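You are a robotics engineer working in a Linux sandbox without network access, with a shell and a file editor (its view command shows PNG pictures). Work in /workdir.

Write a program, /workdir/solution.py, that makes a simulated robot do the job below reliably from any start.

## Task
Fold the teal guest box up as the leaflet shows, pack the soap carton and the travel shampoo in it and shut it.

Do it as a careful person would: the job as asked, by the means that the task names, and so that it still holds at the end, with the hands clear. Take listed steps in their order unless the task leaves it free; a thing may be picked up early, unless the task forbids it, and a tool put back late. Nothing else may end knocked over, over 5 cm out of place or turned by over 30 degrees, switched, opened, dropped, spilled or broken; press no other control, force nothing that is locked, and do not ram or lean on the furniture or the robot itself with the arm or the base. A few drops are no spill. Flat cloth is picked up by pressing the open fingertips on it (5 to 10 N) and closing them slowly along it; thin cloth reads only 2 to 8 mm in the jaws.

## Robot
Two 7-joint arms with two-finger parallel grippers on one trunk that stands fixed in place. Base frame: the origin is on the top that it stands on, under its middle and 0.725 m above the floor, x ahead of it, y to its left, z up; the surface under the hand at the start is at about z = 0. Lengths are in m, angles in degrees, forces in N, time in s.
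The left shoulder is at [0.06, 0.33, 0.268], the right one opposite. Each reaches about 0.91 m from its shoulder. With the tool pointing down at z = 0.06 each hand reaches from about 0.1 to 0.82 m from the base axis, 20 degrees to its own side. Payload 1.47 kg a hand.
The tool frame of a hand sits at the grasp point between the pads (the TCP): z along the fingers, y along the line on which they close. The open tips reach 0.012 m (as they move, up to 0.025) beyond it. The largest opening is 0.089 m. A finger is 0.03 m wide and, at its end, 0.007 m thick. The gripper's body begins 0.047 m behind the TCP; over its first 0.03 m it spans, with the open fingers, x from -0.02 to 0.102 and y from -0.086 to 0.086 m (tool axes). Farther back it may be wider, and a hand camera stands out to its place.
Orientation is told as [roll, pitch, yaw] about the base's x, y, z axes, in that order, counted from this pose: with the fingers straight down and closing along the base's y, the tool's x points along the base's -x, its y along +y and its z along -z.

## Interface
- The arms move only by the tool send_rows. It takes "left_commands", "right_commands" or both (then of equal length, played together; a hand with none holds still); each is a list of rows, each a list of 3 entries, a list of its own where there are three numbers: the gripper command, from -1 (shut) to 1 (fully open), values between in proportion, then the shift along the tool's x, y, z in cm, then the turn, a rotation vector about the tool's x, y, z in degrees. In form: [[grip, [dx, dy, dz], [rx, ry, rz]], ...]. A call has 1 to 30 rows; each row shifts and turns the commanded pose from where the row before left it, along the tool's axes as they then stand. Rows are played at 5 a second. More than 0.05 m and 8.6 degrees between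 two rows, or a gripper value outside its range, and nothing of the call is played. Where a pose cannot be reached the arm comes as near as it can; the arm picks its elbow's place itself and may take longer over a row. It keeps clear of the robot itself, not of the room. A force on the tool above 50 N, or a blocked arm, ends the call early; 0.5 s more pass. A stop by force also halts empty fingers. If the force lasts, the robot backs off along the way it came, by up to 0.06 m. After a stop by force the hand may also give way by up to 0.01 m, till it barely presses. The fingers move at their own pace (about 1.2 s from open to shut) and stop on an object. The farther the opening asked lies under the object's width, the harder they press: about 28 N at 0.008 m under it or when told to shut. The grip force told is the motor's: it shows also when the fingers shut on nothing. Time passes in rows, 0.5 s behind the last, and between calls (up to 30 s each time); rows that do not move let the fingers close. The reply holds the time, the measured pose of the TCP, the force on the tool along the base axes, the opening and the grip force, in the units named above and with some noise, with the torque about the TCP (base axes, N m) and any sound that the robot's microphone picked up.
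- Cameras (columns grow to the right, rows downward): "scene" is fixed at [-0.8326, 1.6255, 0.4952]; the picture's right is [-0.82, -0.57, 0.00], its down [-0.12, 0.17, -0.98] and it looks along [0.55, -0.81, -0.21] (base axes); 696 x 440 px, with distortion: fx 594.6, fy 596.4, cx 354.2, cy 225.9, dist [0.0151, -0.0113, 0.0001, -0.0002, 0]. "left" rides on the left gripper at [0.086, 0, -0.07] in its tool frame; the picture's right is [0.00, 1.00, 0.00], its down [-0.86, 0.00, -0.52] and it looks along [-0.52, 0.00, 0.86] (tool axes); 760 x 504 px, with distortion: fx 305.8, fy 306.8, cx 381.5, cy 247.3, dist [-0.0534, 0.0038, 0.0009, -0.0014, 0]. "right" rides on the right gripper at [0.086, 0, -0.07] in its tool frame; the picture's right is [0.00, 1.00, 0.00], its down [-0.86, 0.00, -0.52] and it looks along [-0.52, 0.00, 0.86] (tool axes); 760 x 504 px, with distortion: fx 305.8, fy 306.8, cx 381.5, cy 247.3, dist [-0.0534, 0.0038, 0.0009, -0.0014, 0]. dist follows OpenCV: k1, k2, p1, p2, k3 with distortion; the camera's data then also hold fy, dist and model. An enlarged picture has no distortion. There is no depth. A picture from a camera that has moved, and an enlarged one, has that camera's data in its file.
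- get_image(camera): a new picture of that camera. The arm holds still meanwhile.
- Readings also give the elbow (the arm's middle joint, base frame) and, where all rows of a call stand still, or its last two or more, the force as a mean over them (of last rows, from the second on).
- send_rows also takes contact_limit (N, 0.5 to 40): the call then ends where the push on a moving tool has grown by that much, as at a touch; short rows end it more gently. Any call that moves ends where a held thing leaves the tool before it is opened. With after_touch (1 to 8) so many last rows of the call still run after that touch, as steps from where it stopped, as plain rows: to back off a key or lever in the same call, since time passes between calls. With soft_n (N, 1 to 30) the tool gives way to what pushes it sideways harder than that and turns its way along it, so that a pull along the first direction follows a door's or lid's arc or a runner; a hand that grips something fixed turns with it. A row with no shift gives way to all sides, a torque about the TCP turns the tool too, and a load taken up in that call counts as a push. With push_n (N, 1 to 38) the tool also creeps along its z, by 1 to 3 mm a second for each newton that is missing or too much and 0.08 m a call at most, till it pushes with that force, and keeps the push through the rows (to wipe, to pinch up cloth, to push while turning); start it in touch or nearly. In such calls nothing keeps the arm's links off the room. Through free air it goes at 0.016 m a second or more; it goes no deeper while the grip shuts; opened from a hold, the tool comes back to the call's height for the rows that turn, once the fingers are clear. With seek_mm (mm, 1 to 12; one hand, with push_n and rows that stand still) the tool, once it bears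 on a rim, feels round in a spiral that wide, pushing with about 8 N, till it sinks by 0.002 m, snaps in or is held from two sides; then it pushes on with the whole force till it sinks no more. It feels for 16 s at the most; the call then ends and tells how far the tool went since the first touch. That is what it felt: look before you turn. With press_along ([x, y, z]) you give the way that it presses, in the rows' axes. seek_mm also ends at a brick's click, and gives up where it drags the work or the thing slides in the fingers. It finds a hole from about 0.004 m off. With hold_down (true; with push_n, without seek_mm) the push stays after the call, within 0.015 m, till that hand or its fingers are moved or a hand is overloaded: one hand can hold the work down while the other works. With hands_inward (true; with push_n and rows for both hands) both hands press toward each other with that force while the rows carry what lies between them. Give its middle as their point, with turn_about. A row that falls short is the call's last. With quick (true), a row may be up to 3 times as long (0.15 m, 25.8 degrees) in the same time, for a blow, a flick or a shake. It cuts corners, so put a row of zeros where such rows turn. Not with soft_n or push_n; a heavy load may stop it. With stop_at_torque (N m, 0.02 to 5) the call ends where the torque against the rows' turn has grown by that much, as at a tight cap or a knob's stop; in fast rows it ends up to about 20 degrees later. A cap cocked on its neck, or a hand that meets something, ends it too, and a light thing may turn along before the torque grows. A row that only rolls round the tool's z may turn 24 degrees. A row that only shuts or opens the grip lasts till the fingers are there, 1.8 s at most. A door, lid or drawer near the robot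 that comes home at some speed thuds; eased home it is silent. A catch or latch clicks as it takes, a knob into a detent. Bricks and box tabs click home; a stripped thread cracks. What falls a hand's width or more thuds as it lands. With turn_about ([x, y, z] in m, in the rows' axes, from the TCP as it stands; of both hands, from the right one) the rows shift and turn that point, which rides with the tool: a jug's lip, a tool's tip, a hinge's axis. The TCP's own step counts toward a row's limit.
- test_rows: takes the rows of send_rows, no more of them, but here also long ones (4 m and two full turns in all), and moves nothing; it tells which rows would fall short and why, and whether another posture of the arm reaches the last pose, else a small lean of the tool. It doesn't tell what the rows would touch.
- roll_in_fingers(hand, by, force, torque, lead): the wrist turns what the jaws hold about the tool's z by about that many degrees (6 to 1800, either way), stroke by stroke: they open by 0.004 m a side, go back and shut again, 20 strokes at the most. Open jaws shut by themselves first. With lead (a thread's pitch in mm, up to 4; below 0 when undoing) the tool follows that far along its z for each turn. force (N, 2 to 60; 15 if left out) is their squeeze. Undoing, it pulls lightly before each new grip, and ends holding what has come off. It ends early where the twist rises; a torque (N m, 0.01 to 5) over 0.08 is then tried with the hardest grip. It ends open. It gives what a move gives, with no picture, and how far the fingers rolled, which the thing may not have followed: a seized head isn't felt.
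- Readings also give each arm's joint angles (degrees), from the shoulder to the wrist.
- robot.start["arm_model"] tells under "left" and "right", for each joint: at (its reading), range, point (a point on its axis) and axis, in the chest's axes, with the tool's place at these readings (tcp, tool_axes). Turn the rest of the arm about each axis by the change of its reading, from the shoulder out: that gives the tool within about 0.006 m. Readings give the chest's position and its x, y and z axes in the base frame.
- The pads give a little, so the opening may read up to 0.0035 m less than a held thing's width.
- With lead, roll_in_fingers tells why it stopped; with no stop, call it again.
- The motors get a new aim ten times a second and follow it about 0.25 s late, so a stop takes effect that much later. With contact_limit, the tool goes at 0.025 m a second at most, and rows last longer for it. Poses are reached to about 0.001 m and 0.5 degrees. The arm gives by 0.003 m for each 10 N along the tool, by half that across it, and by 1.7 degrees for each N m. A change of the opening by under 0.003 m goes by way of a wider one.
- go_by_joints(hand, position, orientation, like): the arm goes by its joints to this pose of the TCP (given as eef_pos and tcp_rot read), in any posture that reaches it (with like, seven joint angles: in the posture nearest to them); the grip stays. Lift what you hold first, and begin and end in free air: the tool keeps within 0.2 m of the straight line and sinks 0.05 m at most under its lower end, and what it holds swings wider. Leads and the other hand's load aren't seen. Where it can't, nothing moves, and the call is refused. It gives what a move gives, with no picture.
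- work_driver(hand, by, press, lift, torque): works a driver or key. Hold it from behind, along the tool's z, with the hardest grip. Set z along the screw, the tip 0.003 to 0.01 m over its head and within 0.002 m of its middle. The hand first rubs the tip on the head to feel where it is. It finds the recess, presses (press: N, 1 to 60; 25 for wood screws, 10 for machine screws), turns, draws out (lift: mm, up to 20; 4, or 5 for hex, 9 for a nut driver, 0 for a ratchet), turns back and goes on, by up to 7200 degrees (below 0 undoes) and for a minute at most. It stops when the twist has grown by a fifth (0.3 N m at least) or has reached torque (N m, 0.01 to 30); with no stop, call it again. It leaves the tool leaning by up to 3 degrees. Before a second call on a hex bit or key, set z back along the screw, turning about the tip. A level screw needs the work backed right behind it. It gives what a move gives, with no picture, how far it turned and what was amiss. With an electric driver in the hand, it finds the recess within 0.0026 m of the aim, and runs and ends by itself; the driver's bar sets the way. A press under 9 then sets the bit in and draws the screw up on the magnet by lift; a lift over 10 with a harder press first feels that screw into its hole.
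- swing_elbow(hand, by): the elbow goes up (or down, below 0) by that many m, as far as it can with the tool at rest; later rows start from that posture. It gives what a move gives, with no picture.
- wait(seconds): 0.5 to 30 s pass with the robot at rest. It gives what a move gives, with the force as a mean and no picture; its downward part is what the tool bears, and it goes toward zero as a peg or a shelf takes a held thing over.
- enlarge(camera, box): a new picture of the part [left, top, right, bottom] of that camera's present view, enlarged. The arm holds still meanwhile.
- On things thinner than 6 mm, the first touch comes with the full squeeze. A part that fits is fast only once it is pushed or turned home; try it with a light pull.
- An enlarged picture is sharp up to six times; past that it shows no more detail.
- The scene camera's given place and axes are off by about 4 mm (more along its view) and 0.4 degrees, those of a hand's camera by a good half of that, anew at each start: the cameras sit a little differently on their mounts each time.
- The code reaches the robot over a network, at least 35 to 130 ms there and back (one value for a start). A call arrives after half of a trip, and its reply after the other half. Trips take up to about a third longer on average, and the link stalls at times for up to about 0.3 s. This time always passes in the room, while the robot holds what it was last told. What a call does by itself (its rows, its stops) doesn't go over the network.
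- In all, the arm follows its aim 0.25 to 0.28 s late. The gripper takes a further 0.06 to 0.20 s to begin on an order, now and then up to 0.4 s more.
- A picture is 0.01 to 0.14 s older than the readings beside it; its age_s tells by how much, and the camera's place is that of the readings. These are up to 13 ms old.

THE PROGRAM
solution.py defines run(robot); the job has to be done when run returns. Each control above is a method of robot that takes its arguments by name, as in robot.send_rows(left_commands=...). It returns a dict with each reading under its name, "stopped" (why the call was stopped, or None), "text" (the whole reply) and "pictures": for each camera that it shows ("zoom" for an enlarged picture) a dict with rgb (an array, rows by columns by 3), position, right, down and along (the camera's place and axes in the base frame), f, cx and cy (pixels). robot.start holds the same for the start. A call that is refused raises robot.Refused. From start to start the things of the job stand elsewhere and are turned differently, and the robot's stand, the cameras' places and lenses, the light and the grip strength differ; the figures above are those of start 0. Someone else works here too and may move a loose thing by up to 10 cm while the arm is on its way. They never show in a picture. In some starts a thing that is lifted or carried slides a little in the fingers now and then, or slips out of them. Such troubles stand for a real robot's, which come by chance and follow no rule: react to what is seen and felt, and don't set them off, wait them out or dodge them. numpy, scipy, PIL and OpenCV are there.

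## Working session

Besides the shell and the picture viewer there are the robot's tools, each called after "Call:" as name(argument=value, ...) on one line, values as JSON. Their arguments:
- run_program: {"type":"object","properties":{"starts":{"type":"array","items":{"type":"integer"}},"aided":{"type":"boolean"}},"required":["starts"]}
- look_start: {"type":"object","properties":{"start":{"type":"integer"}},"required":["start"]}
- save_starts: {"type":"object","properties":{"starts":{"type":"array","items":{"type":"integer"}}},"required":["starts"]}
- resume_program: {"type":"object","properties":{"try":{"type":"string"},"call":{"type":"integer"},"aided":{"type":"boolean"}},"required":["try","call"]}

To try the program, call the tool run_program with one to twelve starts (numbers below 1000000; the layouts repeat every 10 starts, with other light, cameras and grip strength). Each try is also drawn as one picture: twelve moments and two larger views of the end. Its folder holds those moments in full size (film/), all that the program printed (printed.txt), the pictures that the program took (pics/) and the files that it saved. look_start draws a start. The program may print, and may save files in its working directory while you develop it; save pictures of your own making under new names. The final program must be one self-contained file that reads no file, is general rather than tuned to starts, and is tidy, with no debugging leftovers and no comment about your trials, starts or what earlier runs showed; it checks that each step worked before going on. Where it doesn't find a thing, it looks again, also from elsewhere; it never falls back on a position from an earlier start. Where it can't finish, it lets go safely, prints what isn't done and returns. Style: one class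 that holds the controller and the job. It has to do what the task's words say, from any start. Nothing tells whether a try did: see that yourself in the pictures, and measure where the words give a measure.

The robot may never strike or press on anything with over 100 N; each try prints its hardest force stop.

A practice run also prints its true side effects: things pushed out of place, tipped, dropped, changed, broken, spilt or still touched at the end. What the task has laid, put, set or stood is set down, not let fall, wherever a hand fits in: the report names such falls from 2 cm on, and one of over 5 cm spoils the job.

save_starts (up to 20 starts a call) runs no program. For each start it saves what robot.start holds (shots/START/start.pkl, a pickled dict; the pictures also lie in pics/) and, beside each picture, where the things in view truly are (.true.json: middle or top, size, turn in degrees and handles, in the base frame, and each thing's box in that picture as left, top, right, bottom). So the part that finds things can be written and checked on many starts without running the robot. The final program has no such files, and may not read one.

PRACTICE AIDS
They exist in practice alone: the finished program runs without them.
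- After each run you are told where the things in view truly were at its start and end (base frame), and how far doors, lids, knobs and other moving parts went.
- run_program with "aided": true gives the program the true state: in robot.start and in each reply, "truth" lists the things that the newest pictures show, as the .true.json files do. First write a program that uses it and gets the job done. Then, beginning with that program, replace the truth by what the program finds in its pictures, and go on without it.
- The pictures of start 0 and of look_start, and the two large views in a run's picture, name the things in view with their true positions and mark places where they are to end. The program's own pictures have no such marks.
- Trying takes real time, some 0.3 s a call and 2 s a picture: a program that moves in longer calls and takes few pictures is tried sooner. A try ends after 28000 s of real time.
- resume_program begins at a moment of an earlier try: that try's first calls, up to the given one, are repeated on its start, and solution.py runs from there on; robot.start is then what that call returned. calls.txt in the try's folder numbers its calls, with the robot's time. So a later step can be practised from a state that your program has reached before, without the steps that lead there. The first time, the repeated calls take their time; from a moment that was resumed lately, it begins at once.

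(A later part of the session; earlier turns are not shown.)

```bash
cd /workdir; cat dev/src/20_card.py dev/src/30_look.py dev/src/40_flat.py
```

```text
    # ------------------------------------------------------------------ the box's shape

    def at(self, u, v, z=0.0):
        return self.centre + self.axes @ np.array([u, v, z]) / 1000

    def set_frame(self, centre, yaw):
        self.centre, self.axes = np.array([centre[0], centre[1], 0.0]), turn(Z, yaw)

    def placements(self, folds):
        """For each panel, the turn and the shift that take it from the flat blank to its folded place."""
        placed = {None: (np.eye(3), np.zeros(3))}
        for name, panel in BLANK.items():
            frame, origin = placed[panel.parent]
            step = turn(np.cross(panel.out, Z), folds[name])
            placed[name] = frame @ step, origin + frame @ (panel.crease - step @ panel.crease)
        return placed

    def corners(self):
        """All corners of all panels, in metres from the box's middle along its own axes."""
        placed = self.placements(self.folds)
        return np.vstack([panel.outline @ placed[name][0].T + placed[name][1] for name, panel in BLANK.items()]) / 1000

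    def swung(self, pose, name, degrees):
        """A pose carried along by a panel as it folds on by `degrees`."""
        frame, origin = self.placements(self.folds)[BLANK[name].parent]
        pivot = self.at(*(frame @ BLANK[name].crease + origin))
        step = turn(self.axes @ frame @ np.cross(BLANK[name].out, Z), degrees)
        return Pose(pivot + step @ (pose.tip - pivot), step @ pose.axes, pose.gap)

    def on_panel(self, name, point, axes=np.eye(3), folds=None):
        """A pose given on the flat blank, where its panel takes it; `folds` overrides some angles."""
        frame, origin = self.placements({**self.folds, **(folds or {})})[name]
        return Pose(self.at(*(frame @ point + origin)), self.axes @ frame @ axes, 0.0)

    def lies_flat(self, name):
        return name is None or (self.folds[name] < 5 and self.lies_flat(BLANK[name].parent))

    def on_flat_card(self, points):
        """Whether each point lies well inside the big panels that are flat on the table."""
        u, v, _ = (1000 * (points - self.centre) @ self.axes).T
        nearest = -90 if self.lies_flat("front") else -35
        inside = (abs(u) < 65) & (v > nearest) & (v < 255)
        for side in (1, -1):
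            if self.lies_flat(("inner", side)):
                inside |= (side * u > 0) & (side * u < 185) & (abs(v) < 35)
        return inside

    def flat_spots(self):
        spots = np.array([self.at(u, v, CARD) for u in range(-180, 181, 20) for v in range(-85, 251, 15)])
        return spots[self.on_flat_card(spots)]

    # ------------------------------------------------------------------ looking

    def check_box(self, hand):
        """Looks at the box just before touching it, and gives the step up if it has been moved."""
        before = [self.at(u, v) for u in (-150, 150) for v in (-100, 100)]
        self.look(hand)
        after = [self.at(u, v) for u in (-150, 150) for v in (-100, 100)]
        if np.linalg.norm(np.subtract(after, before), axis=1).max() > 0.015:
            raise Failed("the box is not where it was")

    def check_item(self, hand, name):
        centre, yaw = self.items[name]
        self.look(hand)
        turned = wrap(2 * (self.items[name][1] - yaw)) / 2
        self.items[name] = self.items[name][0], yaw + turned
        if np.linalg.norm(self.items[name][0] - centre) > 0.025 or abs(turned) > 15:
            raise Failed(f"the {name} is not where it was")

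    def overview(self, hand):
        pose = Pose(np.array([0.31, self.centre[1], 0.25]), tool(X), OPEN)
        self.make_room(hand, pose.tip)
        self.travel(hand, pose, 0.25)
        self.look(hand)

    def survey(self):
        for place, camera in (((0.3, 0.16, 0.24), lambda side: X), ((0.29, 0.14, 0.21), lambda side: side * Y)):
            for hand in sorted(HANDS, key=lambda hand: SIDE[hand] * self.aim[hand].tip[1]):
                pose = Pose(np.array(place) * [1, SIDE[hand], 1], tool(camera(SIDE[hand])), OPEN)
                self.travel(hand, pose, self.aim[hand].tip[2])
            for hand in HANDS:
                self.look(hand)
        for hand in HANDS:
            if self.room[hand] > 0.6:
                self.travel(hand, Pose(np.array([0.29, SIDE[hand] * 0.48, 0.26]), tool(X), OPEN), 0.26)
                self.look(hand)

    # ------------------------------------------------------------------ creasing the flat blank

    def drag(self, shift):
        """One stroke with open fingertips pressed on the blank, which follows them only part of the way."""
        spots, plans = self.flat_spots(), []
        for share in (1.0, 0.7, 0.4):
            stroke = share * unit(shift) * min(np.linalg.norm(shift) / DRAG_FOLLOWS, 0.17)
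            for hand in HANDS:
                axes = tool(SIDE[hand] * Y + X)
                stays_on = np.all([self.on_flat_card(spots + slip * stroke + across * axes[:, 1])
                                   for slip in (0, 1 - DRAG_FOLLOWS) for across in (-0.04, 0.04)], axis=0)
                ease = np.minimum(self.ease(hand, spots), self.ease(hand, spots + stroke))
                off_middle = np.linalg.norm(spots - self.at(0, 50), axis=1)
                merit = np.minimum(ease, 0.01) + 0.02 * share - 0.03 * off_middle + stays_on
                plans.append((merit.max(), hand, Pose(spots[merit.argmax()] + Z * 0.01, axes, OPEN), stroke))
        _, hand, start, stroke = max(plans, key=lambda plan: plan[0])
        self.make_room(hand, start.tip, start.tip + stroke)
        self.travel(hand, lifted(start, 0.09), 0.08, then=[start, start._replace(tip=start.tip + stroke)])
        self.check_box(hand)
        self.move(hand, start)
        self.touch_down(hand)
        self.move(hand, self.shifted(hand, -Z * 0.005), self.shifted(hand, stroke - Z * 0.005), speed=0.025)
        self.centre = self.centre + DRAG_FOLLOWS * stroke
        self.rise(hand, 0.1)
        self.look(hand)

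    def crease(self, name):
        """A point under the crease of a flap that lies on the table, the way out, and the flap's length."""
        panel = BLANK[name]
        out = self.axes @ panel.out
        beside_notch = (-20 if out[1] > 0 else 20) * (name == "front")
        return (self.at(panel.crease[0] + beside_notch, panel.crease[1]), out,
                np.max((panel.outline - panel.crease) @ panel.out) / 1000)

    def levering_spots(self, name):
        """The hand that levers a flap up, where it starts, and the spots in line where the other may hold."""
        crease, out, length = self.crease(name)
        hand = "left" if out[1] > 0 else "right"
        behind = [0.205] if kind(name) == "inner" else [0.15, 0.11, 0.07]
        return hand, crease + out * (length + FINGER / 2 + 0.006), crease - np.outer(behind, out)

    def first_handle(self):
        """The flap that is easiest to raise as a handle, and the shift of the blank that this needs, if any."""
        steps = np.arange(-0.4, 0.401, 0.01)
        shifts = np.array([(x, y, 0.0) for x in steps for y in steps])
        lengths, plans = np.linalg.norm(shifts, axis=1), []
        front = self.centre[0] + (self.corners() @ self.axes.T)[:, 0].max()
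        for name in ("front", ("back ear", 1), ("back ear", -1)):
            if name == "front" and abs(wrap(heading(self.axes[:, 0]) - 90)) > 75:
                continue
            hand, start, held = self.levering_spots(name)
            ease = np.minimum.reduce([self.ease(hand, start + shifts), self.ease(hand, self.crease(name)[0] + shifts),
                                      self.ease(OTHER[hand], held[-1] + shifts),
                                      max(FRONT_LIMIT, front) - front - shifts[:, 0] + 0.01])
            merit = np.minimum(ease, 0.02) - 0.06 * lengths + 0.02 * (name == "front")
            near_enough = ease[lengths.argmin()] > min(ease[merit.argmax()] - 0.015, -0.003)
            plans.append((merit.max(), name, None if near_enough else shifts[merit.argmax()]))
        return max(plans, key=lambda plan: plan[0])[1:]

    def holding_spot(self, name):
        hand, _, held = self.levering_spots(name)
        held = held[self.on_flat_card(held)]
        return held[np.minimum(self.ease(OTHER[hand], held), 0.0).argmax()]

    def pusher_poses(self, name, places):
        """The pushing hand with its fingertips' inner edge at each (reach from the crease, height)."""
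        crease, out, _ = self.crease(name)
        hand, start, _ = self.levering_spots(name)
        along = np.cross(Z, out)
        away = along * np.sign(np.dot(along, start - self.shoulder(hand)))
        upright = turn(np.cross(Z, away), np.clip(-400 * self.ease(hand, start), 0, 12)) @ tool(out)
        holder, poses = np.dot(crease - self.holding_spot(name), out), []
        for reach, height in places:
            most = 28 if reach >= 0 else min(28, max(0, heading([-reach, height]) - 4))
            axes = turn(along, np.clip((0.13 - holder - reach - FINGER / 2) / 0.0017, 0, most)) @ upright
            poses.append(Pose(crease + out * reach + Z * height + axes[:, 0] * FINGER / 2, axes, 0.0))
        return poses

    def pushing_path(self, name, angle):
        """Where the pusher starts, and its way under a lifted flap and over with it to `angle`."""
        length = self.crease(name)[2]
        radius, half = length - 0.02, CARD / 2000
        angles = np.linspace(90, angle, 2 + int((angle - 90) / 10))
        poses = self.pusher_poses(name, [(length + 0.006, 0.006), (length * cosd(35), 0.012),
                                         (length * cosd(62), length * sind(62) - 0.009)]
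                                  + [(radius * cosd(a) + half * sind(a), radius * sind(a) + half * (1 - cosd(a)))
                                     for a in angles])
        if name == "front":
            aside = SIDE[self.levering_spots(name)[0]] * 0.098 * self.axes[:, 0]
            poses[4:] = [pose._replace(tip=pose.tip + aside) for pose in poses[4:]]
        return poses[0], poses[1:]

    def lever(self, hand, name):
        """Presses the fingertips against a flat flap's cut edge and swings it up by friction."""
        _, out, length = self.crease(name)
        self.touch_down(hand, floor=-0.002)
        if self.press_against(hand, -out, 0.022):
            radius = length - PRELOAD
            arc = self.pusher_poses(name, [(radius * cosd(a), radius * sind(a)) for a in np.r_[0:20:1.5, 20:65:3]])
            offset = self.aim[hand].tip - arc[0].tip
            self.play({hand: [pose._replace(tip=pose.tip + offset) for pose in arc[1:]]})
            self.move(hand, *self.pusher_poses(name, [(length * 0.8, length), (length + 0.01, length * 0.7)]), speed=0.1)
        self.rise(hand, 0.03)

    def fold_flap(self, name, angle):
        """Shut fingers lift a flap off the table, get under it and push it over; the other hand holds the blank."""
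        hand, start, _ = self.levering_spots(name)
        holder, length = OTHER[hand], self.crease(name)[2]
        outside, over = self.pushing_path(name, angle)
        self.make_room(hand, start)
        self.travel(hand, lifted(outside, 0.07), 0.07, then=[outside, *over])
        self.check_box(hand)
        outside, over = self.pushing_path(name, angle)
        if np.linalg.norm(self.aim[holder].tip - self.holding_spot(name)) > 0.01:
            self.hold_down(holder, self.holding_spot(name), tool(X if kind(name) == "inner" else SIDE[holder] * Y))
        self.move(hand, outside)
        if self.folds[name] < 12:
            self.lever(hand, name)
            self.move(hand, outside, speed=0.1)
        if not self.move(hand, *over, over[-1], over[-1], speed=0.05):
            self.peek('pushed', holder)  #dbg
            self.move(hand, *over[-2:1:-1], speed=0.08)
        self.move(hand, *self.pusher_poses(name, [(length * 0.8, length * 0.8)]), lifted(outside, 0.07), speed=0.12)
        self.true_up(hand)
        self.folds[name] = springs_back_to(angle)
        self.look(hand)

    def crease_till_it_stays(self, name, fold):
        """Creases a flap with `fold(name, angle)`, a little farther each time, till it rests high enough."""
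        angle, least, most = CREASES[kind(name)]

        def once():
            nonlocal angle
            fold(name, angle)
            if least - 20 < self.folds[name] < least:
                angle = min(angle + (least + 4 - self.folds[name]) / 0.6, 178)

        self.repeat(once, lambda: self.folds[name] >= least, f"the {kind(name)} flap does not stay up", tries=5)

    def pinch(self, hand, pose, then=(), gap=0.05):
        """Comes down along the fingers over a standing flap and shuts on it."""
        above = Pose(pose.tip - pose.axes[:, 2] * 0.06, pose.axes, gap)
        self.travel(hand, above, max(0.08, above.tip[2]), then=[pose, *then])
        self.check_box(hand)
        self.move(hand, pose._replace(gap=gap), speed=0.1)
        self.grip_card(hand)

    def grip_card(self, hand):
        self.set_gap(hand, 0.0)
        if self.width(hand) < 0.0008:
            raise Failed("the fingers missed the card")
        if self.force(hand)[2] > 3:
            self.move(hand, self.shifted(hand, min(self.force(hand)[2] * 0.0003, 0.005) * Z))

    def let_go(self, hand, gap=0.035, flap=None):
        """Opens and draws back. An upright `flap` is first led back towards its resting angle."""
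        if flap:
            self.move(hand, self.swung(self.aim[hand], flap, self.resting_lean(flap)), spin=25)
        self.set_gap(hand, gap)
        self.move(hand, self.shifted(hand, -self.aim[hand].axes[:, 2] * 0.06), speed=0.12)

    def resting_lean(self, name):
        return np.clip(self.folds[name] - 90, -25, 0)

    def carried_poses(self, grasp, centre, yaw):
        """The hand's poses that slide the blank to a new place, keeping it behind the table's front."""
        corners, swing = self.corners(), wrap(yaw - heading(self.axes[:, 0]))
        tip, axes = self.axes.T @ (grasp.tip - self.centre), self.axes.T @ grasp.axes
        options = []
        for by in (swing, swing - 360 * np.sign(swing)):
            end = centre + turn(Z, yaw) @ tip
            poses = []
            for share in np.linspace(0, 1, 3 + int(abs(by) / 10))[1:]:
                frame = turn(Z, yaw - by * (1 - share))
                middle = (1 - share) * self.at(0, 70) + share * (centre + turn(Z, yaw) @ Y * 0.07)
                place = middle + frame @ (tip - Y * 0.07)
                place[0] -= max(0.0, place[0] + ((corners - tip) @ frame.T)[:, 0].max() - FRONT_LIMIT) * (share < 1)
                poses.append(Pose(place + Z * 0.001, frame @ axes, 0.0))
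            options.append(poses[:-1] + [poses[-1]._replace(tip=end + Z * 0.001)])
        return options

    def handle_grasps(self, name):
        if name == "front":
            places, along = [self.at(u, -HALF_V, 29) for u in (-55, 0, 55)], self.axes[:, 0]
        else:
            places, along = [self.at(name[1] * 88.5, 85, 25)], self.axes[:, 1]
        return [(hand, Pose(place, tool(camera), 0.0)) for hand in HANDS for place in places for camera in (along, -along)]

    def carry(self, name, x):
        """Takes a raised flap in the fingers and slides the blank by it to `x`, the lid towards the robot."""
        centre, plans = np.array([x, self.work_y, 0.0]), []
        for hand in HANDS:
            self.rise(hand, 0.08)
        for hand, grasp in self.handle_grasps(name):
            for poses in self.carried_poses(grasp, centre, 90):
                poses = [self.swung(grasp, name, self.resting_lean(name)), grasp] + poses
                merit = self.ease(hand, [pose.tip for pose in poses]).min()
                if merit > -0.05 and len(poses) < 26:
                    merit = min(merit, -self.best_posture(hand, poses)[0])
                else:
                    merit -= 1
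                plans.append((min(merit, 0.01) - 0.0003 * len(poses), hand, poses))
        merit, hand, poses = max(plans, key=lambda plan: plan[0])
        self.log('   <carry', hand, merit, len(poses))  #dbg
        self.make_room(hand, *[pose.tip for pose in poses])
        self.pinch(hand, poses[0], poses[1:], gap=0.06)
        raised = self.aim[hand].tip[2] - poses[0].tip[2]
        self.move(hand, *[lifted(pose, raised) for pose in poses[1:]], lifted(poses[-1], raised - 0.001), speed=0.08, spin=25)
        self.set_frame(centre, 90)
        self.let_go(hand, 0.05, name if name == "front" else None)
        self.look(hand)

    def stands_at(self, x, within=0.012):
        return (np.linalg.norm(self.centre[:2] - [x, self.work_y]) < within
                and abs(wrap(heading(self.axes[:, 0]) - 90)) < 300 * within)

    def raise_a_handle(self):
        """One step towards a creased front wall: drag the blank, raise a flap, or turn the blank by one."""
        for ear in (("back ear", 1), ("back ear", -1)):
            if self.folds[ear] > 40 and self.folds["front"] < 12 and not self.stands_at(FLAT_WORK, 0.025):
                return self.carry(ear, FLAT_WORK)
        name, shift = self.first_handle()
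        if shift is not None and not self.stands_at(FLAT_WORK, 0.025):
            return self.drag(shift)
        if name == "front" or self.stands_at(FLAT_WORK, 0.025):
            return self.crease_till_it_stays("front", self.fold_flap)
        self.fold_flap(name, 108)

    def crease_front_wall(self):
        self.repeat(self.raise_a_handle, lambda: self.folds["front"] >= CREASES["front"][1],
                    "the front wall could not be raised", tries=12)

    def bring_to(self, x):
        self.repeat(lambda: self.carry("front", x), lambda: self.stands_at(x), "the blank could not be slid into place")

    def front_grasp(self, side):
        return Pose(self.at(side * 60, -HALF_V, 29), tool(side * self.axes[:, 0]), 0.0)

    def sweep_front_ear(self, name, angle):
        """One hand holds the front wall upright while the other creases its ear right round against it."""
        side, poses = name[1], []
        hand, holder = HANDS[side < 0], HANDS[side > 0]
        upright, lean = self.front_grasp(-side), self.resting_lean("front")
        self.make_room(holder, upright.tip)
        self.pinch(holder, self.swung(upright, "front", lean), [upright])
        self.move(holder, self.swung(self.aim[holder], "front", -lean), spin=25)
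        for reached in np.linspace(min(self.folds[name], 70) - 15, angle, 16):
            along, normal = np.array([cosd(reached), sind(reached)]), np.array([sind(reached), -cosd(reached)])
            u, v = np.array([88.5, -HALF_V]) + 27 * along + stand_off(normal) * normal
            poses.append(Pose(self.at(side * u, v, 20), tool(side * self.axes[:, 0]), 0.0))
        back = [pose for pose in poses[-2::-1] if np.dot(pose.tip - self.at(side * 112, 0), side * self.axes[:, 0]) < 0]
        back.append(Pose(self.at(side * 128, -38, 20), poses[0].axes, 0.0))
        self.travel(hand, poses[0], 0.08, then=poses + back)
        self.move(hand, *poses[1:], speed=0.06)
        self.peek('swept', hand)  #dbg
        self.move(hand, *back, speed=0.06)
        self.rise(hand, 0.08)
        self.folds[name] = springs_back_to(angle)
        if self.folds["front ear", -side] > 60:
            self.move(holder, self.shifted(holder, X * (BOX_WORK - self.centre[0])), speed=0.06)
            self.centre[0] = BOX_WORK
        self.let_go(holder, 0.04, "front")
        self.look(holder)

    def crease_front_ears(self):
        self.bring_to(FRONT_WORK)
        for side in (1, -1):
            self.crease_till_it_stays(("front ear", side), self.sweep_front_ear)

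    def inner_grasp(self, side, reach, outer, height, tilt=0.0, gap=0.0):
        """A pose along a standing inner wall, `height` above the point `reach` up the outer wall at the angle `outer`."""
        axes = turn(self.axes[:, 1], -side * tilt) @ tool(-self.axes[:, 1])
        foot = self.at(side * (HALF_U + reach * cosd(outer)), 0, CARD / 2 + reach * sind(outer))
        return Pose(foot - axes[:, 2] * height / 1000, axes, gap)

    def crease_rim(self, side):
        """Raises a side flap, clamps its inner wall and the narrow rim together, and bends them down at the rim."""
        hand = HANDS[side < 0]
        top, deep, tilt = self.rim_plan  #dbg
        raised = np.degrees(np.arccos(62.7 * cosd(top) / WALL))
        taking = [(72, 0, 14, 0, OPEN), (63, 0, 14, 0, 0.04), (63, 0, 14)]
        raising = [(62.7, outer, 14) for outer in np.linspace(5, top, 12)]
        clamping = [(62.7, top, 14, 0, 0.011)] * 2 + [(WALL, raised, deep, 0, 0.011)] * 2 + [(WALL, raised, deep)] * 4
        bending = [(WALL, raised + (5 - raised) * share, deep + (1.5 - deep) * share, tilt * share)
                   for share in np.linspace(0, 1, 13)]
        leaving = [(WALL, 14, 1.5, tilt / 2), (WALL, 24, 1.5)] + [(WALL, 24, 1.5, 0, 0.05)] * 2 + [(WALL, 24, 80, 0, 0.05)]
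        taking, raising, clamping, bending, leaving = ([self.inner_grasp(side, *station) for station in stations]
                                                       for stations in (taking, raising, clamping, bending, leaving))
        self.travel(hand, taking[0], 0.09, then=raising + bending)
        self.move(hand, *taking[1:], speed=0.05)
        self.grip_card(hand)
        self.move(hand, *raising, speed=0.04)
        self.peek('raised', hand)  #dbg
        self.move(hand, *clamping, speed=0.03)
        self.peek('clamped', hand)  #dbg
        self.move(hand, *bending[1:7], speed=0.03, spin=20); self.peek('half', hand); bending = bending[6:]  #dbg
        self.move(hand, *bending[1:], bending[-1], speed=0.03, spin=20)
        self.peek('bent', hand)  #dbg
        self.move(hand, *leaving, speed=0.06)
        self.folds.update({("outer", side): 25.0, ("rim", side): 48.0, ("inner", side): 17.0})
        self.look(hand)

    def crease_side_flaps(self):
        for side in (1, -1):
            for flap in ("back ear", "inner"):
                self.bring_to(BOX_WORK)
                self.crease_till_it_stays((flap, side), self.fold_flap)
            self.crease_rim(side)
```

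```bash
cd /workdir; cat dev/src/50_walls.py dev/src/60_items.py dev/src/70_lid.py dev/src/80_job.py
```

```text
    # ------------------------------------------------------------------ setting up the walls

    def ear_grasp(self, side, wall, lean, camera):
        """A pinch on a back ear with the back wall at the angle `wall` and the hand leaning forward."""
        tip = self.on_panel(("back ear", side), [side * 114.5, 85.3, CARD / 2], folds={"back": wall, ("back ear", side): 90}).tip
        return Pose(tip, turn(self.axes[:, 0], lean) @ tool(camera * self.axes[:, 1]), 0.0)

    def raise_back(self, side):
        """Swings the back wall up by its ears, hand over hand. The hand opposite `side` keeps hold."""
        first, second = HANDS[side < 0], HANDS[side > 0]
        start = np.clip(self.folds["back"], 0, 40)
        lower = [self.ear_grasp(side, wall, wall - 5, 1) for wall in np.linspace(start, 45, 10)]
        upper = [self.ear_grasp(-side, wall, wall - 63, -1) for wall in np.linspace(45, 90, 10)]
        self.make_room(first, self.at(0, 0))
        self.pinch(first, lower[0], lower, gap=0.035)
        self.move(first, *lower[1:], spin=20)
        self.folds.update(back=45.0, lid=-50.0)
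        self.pinch(second, upper[0], upper, gap=0.035)
        self.let_go(first)
        self.rise(first, 0.12)
        self.move(second, *upper[1:], spin=20)
        self.folds.update(back=89.0, lid=-40.0)

    def straddle(self, side, outer, lean, gap):
        """A pose over a side wall, given the outer fingertip's place (u, z) and the lean outward."""
        half = 500 * gap
        tip = self.at(side * (outer[0] - half * cosd(lean)), 0, outer[1] + half * sind(lean))
        return Pose(tip, turn(self.axes[:, 1], side * lean) @ tool(-self.axes[:, 1]), gap)

    def side_grasp(self, side, gap):
        """Low over a finished side wall."""
        return self.straddle(side, (HALF_U - 2.35, 12), 0, 0.0)._replace(gap=gap)

    def roll_side(self, side):
        """One finger raises the outer wall; the other presses the inner wall down till its tabs lock."""
        hand, raising = HANDS[side < 0], []
        lean = self.roll_lean  #dbg
        for angle in np.linspace(self.folds["outer", side] - 4, 89, 14):
            slope, below = max(angle, 90 - lean), np.interp(angle, [25, 60], [7, 10])
            u = HALF_U + WALL * cosd(angle) - below * cosd(slope) + 1.2
            z = WALL * sind(angle) - below * sind(slope)
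            raising.append(self.straddle(side, (u, max(z, 8)), lean, OPEN))
        beside = raising[0]._replace(tip=raising[0].tip + side * self.axes[:, 0] * 0.016)
        closing = [self.straddle(side, (92.5, z), tilt, gap) for z, tilt, gap in (
            (49, lean, 0.048), (49, lean, 0.048), (49, 22, 0.044), (43, 0, 0.039), (32, 0, 0.026), (22, 0, 0.02), (12, 0, 0.02))]
        self.travel(hand, beside, beside.tip[2] + 0.08, then=raising + closing)
        self.peek('beside', hand)  #dbg
        self.move(hand, *raising[:5], speed=0.04); self.peek('rising', hand); raising = raising[5:]  #dbg
        self.move(hand, *raising, speed=0.04)
        self.move(hand, *closing[:2], speed=0.04, spin=20)
        self.peek('outer up', hand)  #dbg
        for pose in closing[2:]:  #dbg
            if self.move(hand, pose, pose, speed=0.03, spin=20, contact_limit=25): break  #dbg
            self.peek('closing', hand)  #dbg
        self.move(hand, *[self.side_grasp(side, 0.012)] * 3, speed=0.03)
        self.peek('nearly', hand)  #dbg
        self.move(hand, *[self.side_grasp(side, self.lock_gap)] * 4, speed=0.03)
        self.centre = self.centre + self.axes[:, 0] * (self.axes[:, 0] @ (self.measured(hand).tip - self.side_grasp(side, 0).tip))
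        self.peek('shut', hand)  #dbg
        self.lock_trials(hand, side)  #dbg
        self.folds.update({("outer", side): 90.0, ("rim", side): 90.0, ("inner", side): 90.0})

    def press_rims(self):
        """Presses the tabs home in their slots."""
        above = {hand: Pose(self.at(SIDE[hand] * 88, 0, 68), tool(SIDE[hand] * self.axes[:, 0]), 0.06) for hand in HANDS}
        for hand in HANDS:
            self.travel(hand, lifted(above[hand], 0.015), 0.08)
        for z in self.press_depths:  #dbg
            self.play({hand: self.line(self.aim[hand], [above[hand], lifted(above[hand], z / 1000 - 0.068)], 0.015) + [lifted(above[hand], z / 1000 - 0.068)] * 2 for hand in HANDS}); self.peek('pressed', 'left'); above = dict(above)  #dbg
        self.play({hand: self.line(self.aim[hand], [lifted(above[hand], 0.03)]) for hand in HANDS})

    def set_up_walls(self):
        side = 1 if self.work_y >= 0 else -1
        first, second = HANDS[side < 0], HANDS[side > 0]
        self.raise_back(side)
        self.roll_side(side)
        self.let_go(second)
        self.roll_side(-side)
        for hand in (second, first):
            self.let_go(hand, 0.03)
        self.look(second)
        self.press_rims()
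        self.look(second)

    # ------------------------------------------------------------------ soap and shampoo

    def item_grasp(self, name, camera, lean):
        """A grasp across an item's width with the camera over one end, the hand leaning towards an end."""
        centre, yaw = self.items[name]
        along = turn(Z, yaw) @ X
        tip = centre + along * 0.02 * np.sign(lean) * (abs(lean) >= 30)
        height = 0.011 if lean == 0 else 0.003 + FINGER / 2 * abs(sind(lean))
        return Pose(np.r_[tip[:2], height], turn(np.cross(Z, along), lean) @ tool(camera * along), ITEMS[name][1] + 0.026)

    def easiest_grasp(self, name):
        """The hand, and the camera's end and the lean as `item_grasp` takes them."""
        ways = [(hand, camera, lean) for hand in HANDS for camera in (1, -1) for lean in (0, 15, -15, 30, -30, 42, -42, 52, -52)]
        across = {hand: np.linalg.norm((self.items[name][0] - self.shoulder(hand))[:2]) for hand in HANDS}
        plans = []
        for way in sorted(ways, key=lambda way: abs(way[2]) + 100 * across[way[0]] + 100 * ((name, way) in self.no_good)):
            hand, grasp = way[0], self.item_grasp(name, *way[1:])
            poses = [drawn_back(grasp, 0.08), grasp]
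            merit = min(0.7 - across[hand], *(self.body_clearance(pose) - 0.012 for pose in poses))
            if merit > -0.015:
                merit = min(merit, 0.004 - self.best_posture(hand, poses)[0])
            else:
                merit -= 1
            if merit > -0.03:
                self.make_room(hand, grasp.tip)
                merit -= 0.5 * (not all(self.reachable(hand, pose) for pose in poses))
            self.log('   <way', name, way, round(merit, 3))  #dbg
            plans.append((merit - 0.05 * ((name, way) in self.no_good), way))
            if plans[-1][0] > 0:
                break
        return max(plans)[1]

    def pick(self, name):
        """Lifts an item. Returns the hand, the grasp and its lean."""
        hand, camera, lean = self.easiest_grasp(name)
        grasp = self.item_grasp(name, camera, lean)
        self.log('   <pick', name, hand, camera, lean)  #dbg
        self.make_room(hand, grasp.tip)
        try:
            self.travel(hand, drawn_back(grasp, 0.08), 0.1, then=[grasp])
        except Failed:
            self.no_good.append((name, (hand, camera, lean)))
            raise
        self.check_item(hand, name)
        grasp = self.item_grasp(name, camera, lean)
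        self.move(hand, drawn_back(grasp, 0.045), grasp, speed=0.08)
        self.set_gap(hand, ITEMS[name][1] - 0.01)
        self.move(hand, lifted(drawn_back(self.aim[hand], 0.04), 0.01), speed=0.1)
        self.check_held(hand, name)
        return hand, grasp, lean

    def check_held(self, hand, name):
        if self.width(hand) < ITEMS[name][1] - 0.007:
            raise Failed(f"the {name} is not in the fingers")

    def set_down(self, name, hand, pose, height):
        """Carries the held item at `height` to where the hand's pose is `pose`, and lets go once it stands."""
        pose = pose._replace(gap=self.aim[hand].gap)
        self.make_room(hand, pose.tip)
        self.travel(hand, lifted(pose, height - pose.tip[2]), height, then=[pose])
        self.check_held(hand, name)
        self.peek('held', hand)  #dbg
        self.touch_down(hand, floor=pose.tip[2] - 0.004, speed=0.025)
        if self.measured(hand).tip[2] > pose.tip[2] + 0.008:
            raise Failed(f"the {name} met something on its way down")
        self.set_gap(hand, ITEMS[name][1] + 0.006)
        self.items[name] = np.r_[pose.tip[:2], ITEMS[name][2] / 2], heading(pose.axes[:, 0])
        self.rise(hand, 0.1)
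        self.look(hand)

    def put_aside(self, name, hand, grasp):
        """Sets the held item down beside the work place, where nothing else lies."""
        taken = [(corner, 0.07) for corner in self.centre + self.corners() @ self.axes.T]
        taken += [(spot, 0.09) for spot in self.flat_spots()]
        taken += [(self.items[other][0], 0.14) for other in ITEMS if other != name]
        plans = []
        for y in np.arange(0.345, max(0.35, self.room[hand] - 0.1), 0.06):
            for bearing in (90, -90, 50, -50):
                x = 0.06 + np.sqrt(max(0.23 ** 2 - (y - 0.33) ** 2, 0.0)) - 0.015 * cosd(bearing)
                place = np.array([x, SIDE[hand] * y, grasp.tip[2]])
                pose = Pose(place, turn(Z, bearing - heading(grasp.axes[:, 0])) @ grasp.axes, grasp.gap)
                free = min(np.linalg.norm((place - spot)[:2]) - margin for spot, margin in taken)
                crowding = self.best_posture(hand, [lifted(pose, 0.05), pose, lifted(pose, 0.09)])[0]
                plans.append((min(free, 0.0) - max(crowding, 0.0) - 0.02 * y - 0.005 * cosd(bearing), pose))
        self.set_down(name, hand, max(plans, key=lambda plan: plan[0])[1], 0.06)

    def in_the_way(self, name):
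        return abs(self.items[name][0][1]) < 0.33

    def clear_place(self):
        for name in ITEMS:
            self.repeat(lambda: self.put_aside(name, *self.pick(name)[:2]), lambda: not self.in_the_way(name),
                        f"the {name} could not be put aside")

    def packed(self, name):
        u, v, _ = 1000 * self.axes.T @ (self.items[name][0] - self.centre)
        return abs(u) < 60 and abs(v) < 30

    def pack_one(self, name):
        hand, grasp, lean = self.pick(name)
        if lean:
            return self.put_aside(name, hand, grasp)
        others = [self.axes[:, 0] @ (self.items[other][0] - self.centre) for other in ITEMS if self.packed(other)]
        side = -np.sign(others[0]) if others else SIDE[hand]
        place = self.at(side * (55 - 500 * ITEMS[name][1]), 1.5, CARD + 1000 * grasp.tip[2])
        self.set_down(name, hand, Pose(place, tool(-self.axes[:, 1]), 0.0), 0.09)

    def pack(self):
        for name in ITEMS:
            self.repeat(lambda: self.pack_one(name), lambda: self.packed(name), f"the {name} could not be packed", tries=5)

    # ------------------------------------------------------------------ the lid

    def lid_lean(self):
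        """How far the lid leans forward from upright."""
        return self.folds["back"] + self.folds["lid"] - 90

    def leaning(self, lean, tuck=0.0):
        return {"lid": 90 - self.folds["back"] + lean, "tuck": tuck}

    def tuck_grasp(self, side, lean=HELD, tuck=0.0):
        outward = 10 if self.room[HANDS[side < 0]] > 0.55 else 5
        axes = tool(side * X, -Y * cosd(outward) - side * X * sind(outward))
        return self.on_panel("tuck", [side * 57, 259, CARD / 2], axes, self.leaning(lean, tuck))

    def take_lid(self, side):
        """A finger behind the tuck flap's edge stands the lid up; then the hand pinches the flap."""
        hand, grasp, poses = HANDS[side < 0], self.tuck_grasp(side), []
        for lean in np.linspace(min(self.lid_lean(), -10) - 7, 0, 8):
            gap = np.interp(lean, [-25, 0], [OPEN, 0.03])
            along = side * np.interp(lean, [-40, 0], [0 if self.room[hand] < 0.55 else 45, 45])
            edge = self.on_panel("tuck", [along, 284, 0], folds=self.leaning(lean)).tip
            poses.append(Pose(edge - self.axes[:, 1] * gap / 2 - Z * 0.023, tool(side * self.axes[:, 0]), gap))
        poses.append(grasp._replace(gap=0.02))
        self.make_room(hand, poses[0].tip, grasp.tip)
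        self.travel(hand, poses[0], poses[0].tip[2] + 0.05, then=poses)
        self.move(hand, *poses[1:], speed=0.06)
        self.grip_card(hand)
        self.folds.update(self.leaning(HELD))

    def sweep_wing(self, name, angle):
        """Creases a wing of the held lid right round against it; past square the hand turns with it."""
        side, poses = name[1], []
        hand, hinge = HANDS[side < 0], self.on_panel("lid", [side * 82.5, 192, CARD / 2])
        outward, up, forward = (hinge.axes * [side, 1, 1]).T
        for reached in np.linspace(min(self.folds[name], 70) - 15, angle, 18):
            along = outward * cosd(reached) + forward * sind(reached)
            normal = outward * sind(reached) - forward * cosd(reached)
            axes = tool(outward if reached < 90 else normal, -up)
            poses.append(Pose(hinge.tip + (30 * along + stand_off(normal @ axes[:, :2]) * normal) / 1000, axes, 0.0))
        outside = Pose(hinge.tip + outward * 0.06 + forward * 0.03, poses[0].axes, 0.0)
        self.travel(hand, poses[0], 0.18, then=poses)
        self.move(hand, *poses[1:], speed=0.06, spin=30)
        self.peek('swept', hand)  #dbg
        back = [pose for pose in poses[-2::-1] if np.dot(pose.axes[:, 0], outward) < 0.999]
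        self.move(hand, *back, outside, speed=0.06, spin=30)
        self.rise(hand, 0.18)
        self.folds[name] = springs_back_to(angle)
        self.look(hand)

    def crease_lid_flaps(self):
        side = 1 if self.work_y >= 0 else -1
        first, second = HANDS[side < 0], HANDS[side > 0]
        self.overview(first)
        self.take_lid(side)
        self.crease_till_it_stays(("wing", -side), self.sweep_wing)
        top = self.tuck_top  #dbg
        creasing = [self.tuck_grasp(-side, -5 - 43 * share, top * share) for share in np.linspace(0, 1, 12)]
        self.pinch(second, self.tuck_grasp(-side), creasing, gap=0.035)
        self.let_go(first)
        self.crease_till_it_stays(("wing", side), self.sweep_wing)
        self.move(second, creasing[0], speed=0.06, spin=20)
        self.folds.update(self.leaning(-5))
        front = self.on_panel("front", [side * 50, -103, CARD / 2])
        self.pinch(first, Pose(front.tip, tool(side * self.axes[:, 0]), 0.0), gap=0.03)
        self.move(second, *creasing[1:], creasing[-1], creasing[-1], speed=0.06, spin=20)
        self.peek('tuck', second); self.peek('tuck', first)  #dbg
        rest = springs_back_to(top)
        self.move(second, self.tuck_grasp(-side, -30, 75), self.tuck_grasp(-side, -12, rest), speed=0.06, spin=20)
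        self.let_go(second, 0.05)
        self.let_go(first, 0.03)
        self.folds.update(self.leaning(-17, rest))
        self.overview(first)

    def lid_presser(self, side, lean):
        """Shut fingers behind the lid, or on it once it leans forward."""
        axes = turn(self.axes[:, 1], side * 12) @ tool(-self.axes[:, 1])
        if lean < 0:
            touch = self.on_panel("lid", [side * 50, 231, 0], folds=self.leaning(lean)).tip - Z * 0.02
        else:
            touch = self.on_panel("lid", [side * 50, 211, 0], folds=self.leaning(lean)).tip
        return Pose(touch + self.axes[:, 1] * FINGER / 2, axes, 0.0)

    def tuck_pusher(self, side, tuck):
        """Shut fingers whose narrow side meets the tuck flap's edge, with the lid ajar."""
        edge = self.on_panel("tuck", [side * 45, 284, 0], folds=self.leaning(AJAR, tuck)).tip
        lean = np.clip(38 - (tuck + AJAR - 90), 0, 25)
        axes = turn(self.axes[:, 1], side * 12) @ turn(self.axes[:, 0], -lean) @ tool(self.axes[:, 1])
        overlap = min(0.014, edge[2] - 0.0635)
        return Pose(edge - axes[:, 0] * FINGER / 2 + axes[:, 2] * overlap, axes, 0.0)

    def shut_lid(self):
        """One hand lowers the lid; the other bends the tuck flap in behind the front wall."""
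        side = 1 if self.work_y >= 0 else -1
        presser, pusher = HANDS[side < 0], HANDS[side > 0]
        lowering = [self.lid_presser(side, lean) for lean in np.linspace(min(self.lid_lean(), 0) - 10, AJAR, 14)]
        waiting = Pose(self.at(-side * 170, -110, 140), tool(self.axes[:, 1]), 0.0)
        self.travel(pusher, waiting, 0.14)
        self.travel(presser, lowering[0], 0.24, then=lowering + [self.lid_presser(side, 90)])
        self.move(presser, *lowering[1:], speed=0.06)
        self.folds.update(self.leaning(AJAR, self.folds["tuck"]))
        self.look(presser)
        bending = [self.tuck_pusher(-side, tuck) for tuck in np.linspace(self.folds["tuck"], 110, 12)]
        before = bending[0]._replace(tip=bending[0].tip - self.axes[:, 1] * 0.008)
        self.travel(pusher, before, 0.14, then=bending)
        self.move(pusher, *bending[:6], speed=0.03, spin=20); self.peek('bending', presser); bending = bending[6:]  #dbg
        self.move(pusher, *bending, bending[-1], speed=0.03, spin=20)
        self.peek('bent', presser); self.peek('bent', 'scene')  #dbg
        self.move(presser, *[self.lid_presser(side, lean) for lean in (62, 66, 69)], speed=0.03)
        self.peek('entered', presser)  #dbg
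        self.move(pusher, self.shifted(pusher, -self.axes[:, 1] * 0.02 + Z * 0.01), speed=0.05)
        self.rise(pusher, 0.1)
        self.move(presser, *[self.lid_presser(side, lean) for lean in (76, 82, 87, 92)], speed=0.025, contact_limit=6)
        self.peek('pressed', presser)  #dbg
        self.rise(presser, 0.1)
        self.folds.update(self.leaning(90, 90))
        self.move(pusher, waiting)
        self.park(pusher)
        self.overview(presser)

    # ------------------------------------------------------------------ the job

    def repeat(self, action, done, trouble, tries=3):
        """Does `action` till `done()` holds, and stands back for a new look after each mishap."""
        for _ in range(tries):
            if done():
                return
            try:
                action()
            except Failed as mishap:
                print(f"Trying again: {mishap}.")
                self.recover()
        if not done():
            raise GiveUp(trouble)

    def recover(self):
        for hand in HANDS:
            self.resync(hand)
            if 0.0008 < self.width(hand) < 0.01:
                self.set_gap(hand, 0.035)
            self.rise(hand, 0.1)

    def steps(self):
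        return [("find the box, the soap and the shampoo", self.survey),
                ("clear the work place", self.clear_place),
                ("crease the front wall", self.crease_front_wall),
                ("crease the front ears", self.crease_front_ears),
                ("crease the back ears and the inner walls", self.crease_side_flaps),
                ("set up and lock the walls", self.set_up_walls),
                ("pack the soap and the shampoo", self.pack),
                ("crease the lid's flaps", self.crease_lid_flaps),
                ("shut the lid", self.shut_lid)]
```

```bash
cd /workdir; cat dev/src/90_dbg.py dev/e.py dev/lg.sh dev/build.py; dev/lg.sh 039_start17 140 165
```

```text
    # ---- dev only
    def dbg_init(self):
        import time, pickle
        np.set_printoptions(precision=4, suppress=True, linewidth=200)
        self.t0 = time.time(); self.shots = []; self.truth = {}; self.verbose = True
        self.scene = self.robot.start.get('pictures', {}).get('scene'); self.press = ''
        job = self
        class Count:
            def __init__(s, r): s.r = r; s.start = r.start; s.Refused = r.Refused; s.n = 0
            def __getattr__(s, k):
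                f = getattr(s.r, k)
                def g(**kw):
                    s.n += 1; r = f(**kw); job.note(r); return r
                return g
        self.robot = Count(self.robot); self.note(self.robot.start)
    def note(self, r):
        if 'clock' not in r: return
        for t in r.get('truth', []): self.truth[t['name'].replace('teal guest box ', '')] = t
        for l in r.get('text', '').split('\n'):
            if l.startswith('hardest press') and l != self.press: self.press = l; print('!!!!', l)
    def dbg_row(self, paths, options):
        import time, sys
        f = sys._getframe(1); names = []
        while f and len(names) < 3:
            if f.f_code.co_name not in ('play', 'move', '<lambda>', 'run'): names.append(f.f_code.co_name)
            f = f.f_back
            if f and f.f_code.co_name == 'run': break
        for h in paths:
            m = self.measured(h, self.aim[h].gap); e = 1000 * (m.tip - self.aim[h].tip)
            ea = np.degrees(np.linalg.norm(Rotation.from_matrix(m.axes.T @ self.aim[h].axes).as_rotvec()))
            loc = '' if self.centre is None else np.round(1000 * self.axes.T @ (m.tip - self.centre), 1)
            c = self.crowding(h, self.joints(h))
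            o = OTHER[h]; fo = self.force(o); fo = f" O={fo.round().astype(int)}" if len(paths) == 1 and np.linalg.norm(fo) > 2.5 else ''
            self.log(f"[{self.robot.n} {self.reply['clock']:.0f}s] {'<'.join(names)} {h[0]} p={m.tip.round(3)} b={loc} e={e.round(1)}/{ea:.0f} F={self.reply[h+'_ft_force']} w={1000*self.width(h):.1f}" + fo
                  + (f" CROWD{c.argmax()}={c.max():.3f}" if c.max() > 0.004 and c.argmax() < 9 else '') + f" j={self.joints(h).round().astype(int)}" , (self.reply['stopped'] or '').replace('the force on the tool changed by as much as was asked', 'touch').split(';')[0].split('(the read')[0][11:90],
                  *[l for l in self.reply['text'].split('\n') if any(w in l for w in ('sound', 'short', 'heard', 'click'))])
    def log(self, *a):
        t = ' '.join(str(x) for x in a)
        with open('log.txt', 'a') as f: f.write(t + '\n')
        if '<test' not in t and ('blocked' in t or 'short' in t or 'its limit' in t or 'click' in t): print(t[:50], t[-70:])
    def true_box(self):
        if FAKE: return
        t = self.truth['teal guest box']; self.set_frame(t['centre'], t['yaw'])
        for k, n in (('soap', 'soap carton'), ('shampoo', 'travel shampoo')):
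            if n in self.truth: self.items[k] = np.array(self.truth[n]['centre']), self.truth[n]['yaw']
        names = {'front wall': 'front', 'back wall': 'back', 'lid': 'lid', 'tuck flap': 'tuck'}
        for w, s in (('left', -1), ('right', 1)):
            for a, b in (('front ear',) * 2, ('back ear',) * 2, ('outer wall', 'outer'), ('wall top', 'rim'), ('inner wall', 'inner'), ('lid wing', 'wing')): names[w + ' ' + a] = (b, s)
        for n, k in names.items():
            if n in self.truth: self.folds[k] = self.truth[n]['now']
    def look(self, hand):
        import sys
        f = sys._getframe(1); tag = f.f_code.co_name
        if tag in ('check_box', 'check_item', 'overview'): tag += '<' + f.f_back.f_code.co_name
        self.peek(tag, hand); self.true_box()
    def peek(self, tag, cam):
        import pickle, os
        r = self.robot.get_image(camera=cam); c = dict(r['pictures'][cam]); rgb = c.pop('rgb')
        os.makedirs('looks', exist_ok=True)
        cv2.imwrite(f'looks/{self.robot.n:03d}.png', rgb[..., ::-1], [cv2.IMWRITE_PNG_COMPRESSION, 1])
        pickle.dump(dict(tag=tag, hand=cam, cam=c, truth=r.get('truth'), known=dict(self.truth), centre=self.centre, axes=self.axes, folds=dict(self.folds), items=dict(self.items),
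                         poses={h: tuple(self.measured(h)) for h in HANDS}, joints={h: self.joints(h) for h in HANDS}), open(f'looks/{self.robot.n:03d}.pkl', 'wb'))
        self.angles(r, tag)
    def true_folds(self):
        keep = self.centre, self.axes, dict(self.folds), dict(self.items); self.true_box(); f = self.folds
        self.centre, self.axes, self.folds, self.items = keep
        return f
    def lock_trials(self, hand, side):
        def locked():
            self.set_gap(hand, 0.026); self.peek('opened', hand); f = self.true_folds()
            good = FAKE or min(f['rim', side], f['inner', side], f['outer', side]) > 70 and f['rim', side] + f['inner', side] + f['outer', side] > 265
            if good: self.set_gap(hand, 0.0055); self.peek('holding', hand)
            return good
        if locked(): return print('LOCK', side)
        self.set_gap(hand, 0.0); self.peek('low pinch', hand)
        if locked(): return print('LOCK by low pinch', side)
        self.move(hand, lifted(self.aim[hand], 0.01)); self.set_gap(hand, 0.0055); self.move(hand, lifted(self.aim[hand], -0.012), speed=0.01); self.peek('pulled', hand)
        if locked(): return print('LOCK by pull', side)
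        print('NO LOCK'); raise GiveUp('no lock')
    def angles(self, r, tag=''):
        o = []
        for t in sorted(r.get('truth', []), key=lambda t: t['name']):
            n = t['name'].split()
            if 'now' in t and abs(t['now']) > 1.5: o.append(''.join(w[0] for w in n[3:]).upper() + ('g' if n[-1] == 'wing' else '') + f"={t['now']:.0f}")
            if t['name'] == 'teal guest box': o.insert(0, f"box={t['centre']} yaw={t['yaw']} tilt={t['tilt']}")
        self.log(f'   <{self.robot.n}> {tag}:', ' '.join(o))
import os, re, sys, traceback
def run(robot):
    global AJAR
    m = re.search(r'start(\d+)', os.getcwd()); start = int(m[1]) if m else 0
    CREASES['front'] = (166, 76, 100)
    CREASES['front ear'] = (168, 70, 100); CREASES['wing'] = (166, 75, 100); CREASES['back ear'] = (161, 78, 100)
    j = Job(robot); j.true_box()
    *j.rim_plan, j.roll_lean, g, j.tuck_top, AJAR = {
        7: (80, -4, 15, 47, 6, 100, 57), 17: (72, -4, 15, 47, 5, 86, 57), 27: (86, -2, 15, 42, 6.5, 100, 62), 37: (80, -7, 15, 52, 4, 100, 57),
        2: (80, -4, 18, 47, 5, 86, 62), 12: (84, -6, 15, 42, 6, 100, 53), 22: (76, -2, 15, 47, 6, 105, 57)}.get(start, (82, -4, 15, 47, 5.5, 100, 57))
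    j.lock_gap = g / 1000; j.press_depths = (58, 55.5, 53)
    CREASES['inner'] = (97, 30, 80)
    try:
        for what, f in j.steps():
            f(); j.log('   <%d> DONE' % j.robot.n, what); last = what
    except Exception as e:
        j.log(traceback.format_exc()); print('FAILED', what, j.robot.n, repr(e))
#!/bin/bash
# lg.sh RUN FROM TO [grep -v pattern]; env J=1 keeps joints, P=1 keeps p
L=/workdir/runs/$1/log.txt
awk -v a=$2 -v b=$3 '{s=$0; if(s ~ /^ *[\[<][0-9]/){sub(/^ *[\[<]/,"",s); n=s+0} if(n>=a&&n<=b)print}' $L | if [ -z "$P" ]; then sed 's/p=\[[^]]*\] //'; else sed 's/ b=\[[^]]*\]//'; fi | if [ -z "$J" ]; then sed 's/ j=\[[^]]*\]//'; else cat; fi | sed 's/<once//; s/<repeat//; s/<set_up_walls//; s/^\[\([0-9]*\) [0-9]*s\]/\1/; s/  */ /g; s/, /,/g; s/\[ /[/g; s/ \]/]/g' | grep -v "${4:-ZZZ}" | cut -c1-${W:-170}
#!/usr/bin/env python3
"""build.py main.py : dev build;  build.py --final : final build"""
import sys,glob,os
os.chdir('/workdir')
final=sys.argv[1]=='--final'
out=''
for f in sorted(glob.glob('dev/src/[0-8]*.py')): out+=open(f).read()
if final:
    out=''.join(l for l in out.splitlines(True) if not l.rstrip().endswith('#dbg'))
    out=out.rstrip('\n')+'\n\n\ndef run(robot):\n    Job(robot).do()\n'
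else:
    out+=open('dev/src/90_dbg.py').read()+'\nFAKE = False\n'+open(sys.argv[1]).read()
open('solution.py','w').write(out); compile(out,'solution.py','exec'); print(len(out.splitlines()),'lines')
 <140> fold_flap: box=[0.29,-0.001,0.001] yaw=91.0 tilt=0 FW=82 LFE=87 RBE=85 RFE=86 RIW=35
141 rise<travel<crease_rim l b=[233. -3.5 89.7] e=[-0.5 -1.4 -0.3]/0 F=[0.1,0.0,0.2] w=0.1 O=[-1 -6 18] 
142 by_joints<true_up<rise l b=[234. -4.2 89.9] e=[0.1 -0.4 -0.1]/0 F=[-0.7,0.0,0.0] w=0.1 O=[-1 -5 18] 
143 travel<crease_rim<crease_side_flaps l b=[162.7 0.8 15.6] e=[-0.8 0.1 0.7]/0 F=[0.4,-0.1,-0.5] w=88.2 O=[-3 -5 18] 
144 crease_rim<crease_side_flaps l b=[154. -0.1 15.] e=[0.1 0.4 0.1]/0 F=[0.4,0.0,0.4] w=2.0 O=[-1 -5 17] 
145 set_gap<grip_card<crease_rim l b=[154.1 -0.1 14.9] e=[0.1 0.5 -0.]/0 F=[0.5,-0.6,0.3] w=2.0 O=[-2 -4 17] 
146 crease_rim<crease_side_flaps l b=[110.4 0.1 74.2] e=[-0.1 0.4 -0.4]/0 F=[1.6,0.6,-4.3] w=2.0 O=[-3 -2 18] 
 <147> raised: box=[0.291,0.002,0.003] yaw=91.0 tilt=2 FW=82 LBE=2 LFE=87 LOW=2 RBE=85 RFE=86 RIW=18 ROW=73 RWT=-2
148 crease_rim<crease_side_flaps l b=[110.2 -0.1 74.4] e=[0.1 0.2 22.5]/0 F=[-1.0,1.4,0.0] w=11.6 row 1 (right hand): the force on the tool passed its limit at 50 N 
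 <149> clamped: box=[0.289,-0.007,0.001] yaw=91.0 tilt=0 FW=82 LFE=86 RBE=85 RFE=86 RIW=42 ROW=58 RWT=2
150 crease_rim<crease_side_flaps l b=[136.8 0.3 34.8] e=[-0.3 0. -0.6]/0 F=[-0.7,-0.5,0.9] w=1.9 
 <151> half: box=[0.29,-0.013,0.001] yaw=91.0 tilt=0 FW=82 LFE=86 RBE=84 RFE=86 RIW=76 ROW=12 RWT=9
152 crease_rim<crease_side_flaps l b=[145.2 -1.2 15.5] e=[1.2 -3.1 8.]/0 F=[-3.1,-0.4,21.9] w=1.9 
 <153> bent: box=[0.29,-0.005,0.001] yaw=91.0 tilt=0 FW=82 LFE=86 RBE=84 RFE=86 RIW=107 RWT=-2
154 crease_rim<crease_side_flaps l b=[144.1 0.9 104.6] e=[-0.9 0.3 -0.]/0 F=[0.4,-0.9,0.8] w=50.4 
 <155> crease_rim: box=[0.288,-0.008,0.001] yaw=91.0 tilt=0 FW=82 LFE=86 RBE=84 RFE=86 RIW=54 ROW=17
156 rise<travel<fold_flap r b=[-40.1 -4.1 70.4] e=[2.5 2. 0.4]/1 F=[-0.2,-0.5,-1.0] w=0.1 
157 by_joints<true_up<rise r b=[-41.7 -1.5 70.] e=[-0.1 0.3 0.]/0 F=[-0.4,0.5,0.2] w=0.1 
158 travel<fold_flap r b=[-163.6 82.2 75.6] e=[-0.2 0.4 -0.4]/0 F=[0.6,0.0,0.8] w=0.1 
 <159> check_box<fold_flap: box=[0.288,-0.008,0.001] yaw=91.0 tilt=0 FW=82 LFE=86 RBE=84 RFE=86 RIW=54 ROW=17
160 travel<hold_down<fold_flap l b=[60.9 82.5 8.] e=[-0.5 -0.6 0.]/0 F=[-0.1,0.0,0.5] w=0.3 
161 touch_down<hold_down<fold_flap l b=[61.1 82.4 1.7] e=[-0.4 -0.4 4.7]/0 F=[0.1,-0.3,0.0] w=0.3 row 4 (left hand): touch
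162 hold_down<fold_flap l b=[61.1 82.3 1.4] e=[-0.3 -0.4 3.2]/0 F=[-2.8,4.0,11.4] w=0.3 
163 hold_down<fold_flap l b=[60.8 82.1 1.2] e=[-0.1 -0.7 3.]/0 F=[-3.3,6.6,19.6] w=0.3 
164 fold_flap r b=[-164.1 82.8 5.6] e=[-0.8 -0.2 -0.4]/0 F=[-0.1,1.4,-0.3] w=0.1 O=[-3 6 17] 
165 touch_down<lever<fold_flap r b=[-163.6 82.3 0.7] e=[-0.3 0.4 2.7]/0 F=[0.3,0.2,0.1] w=0.1 O=[-2 5 16] row 3 (right hand): touch
```

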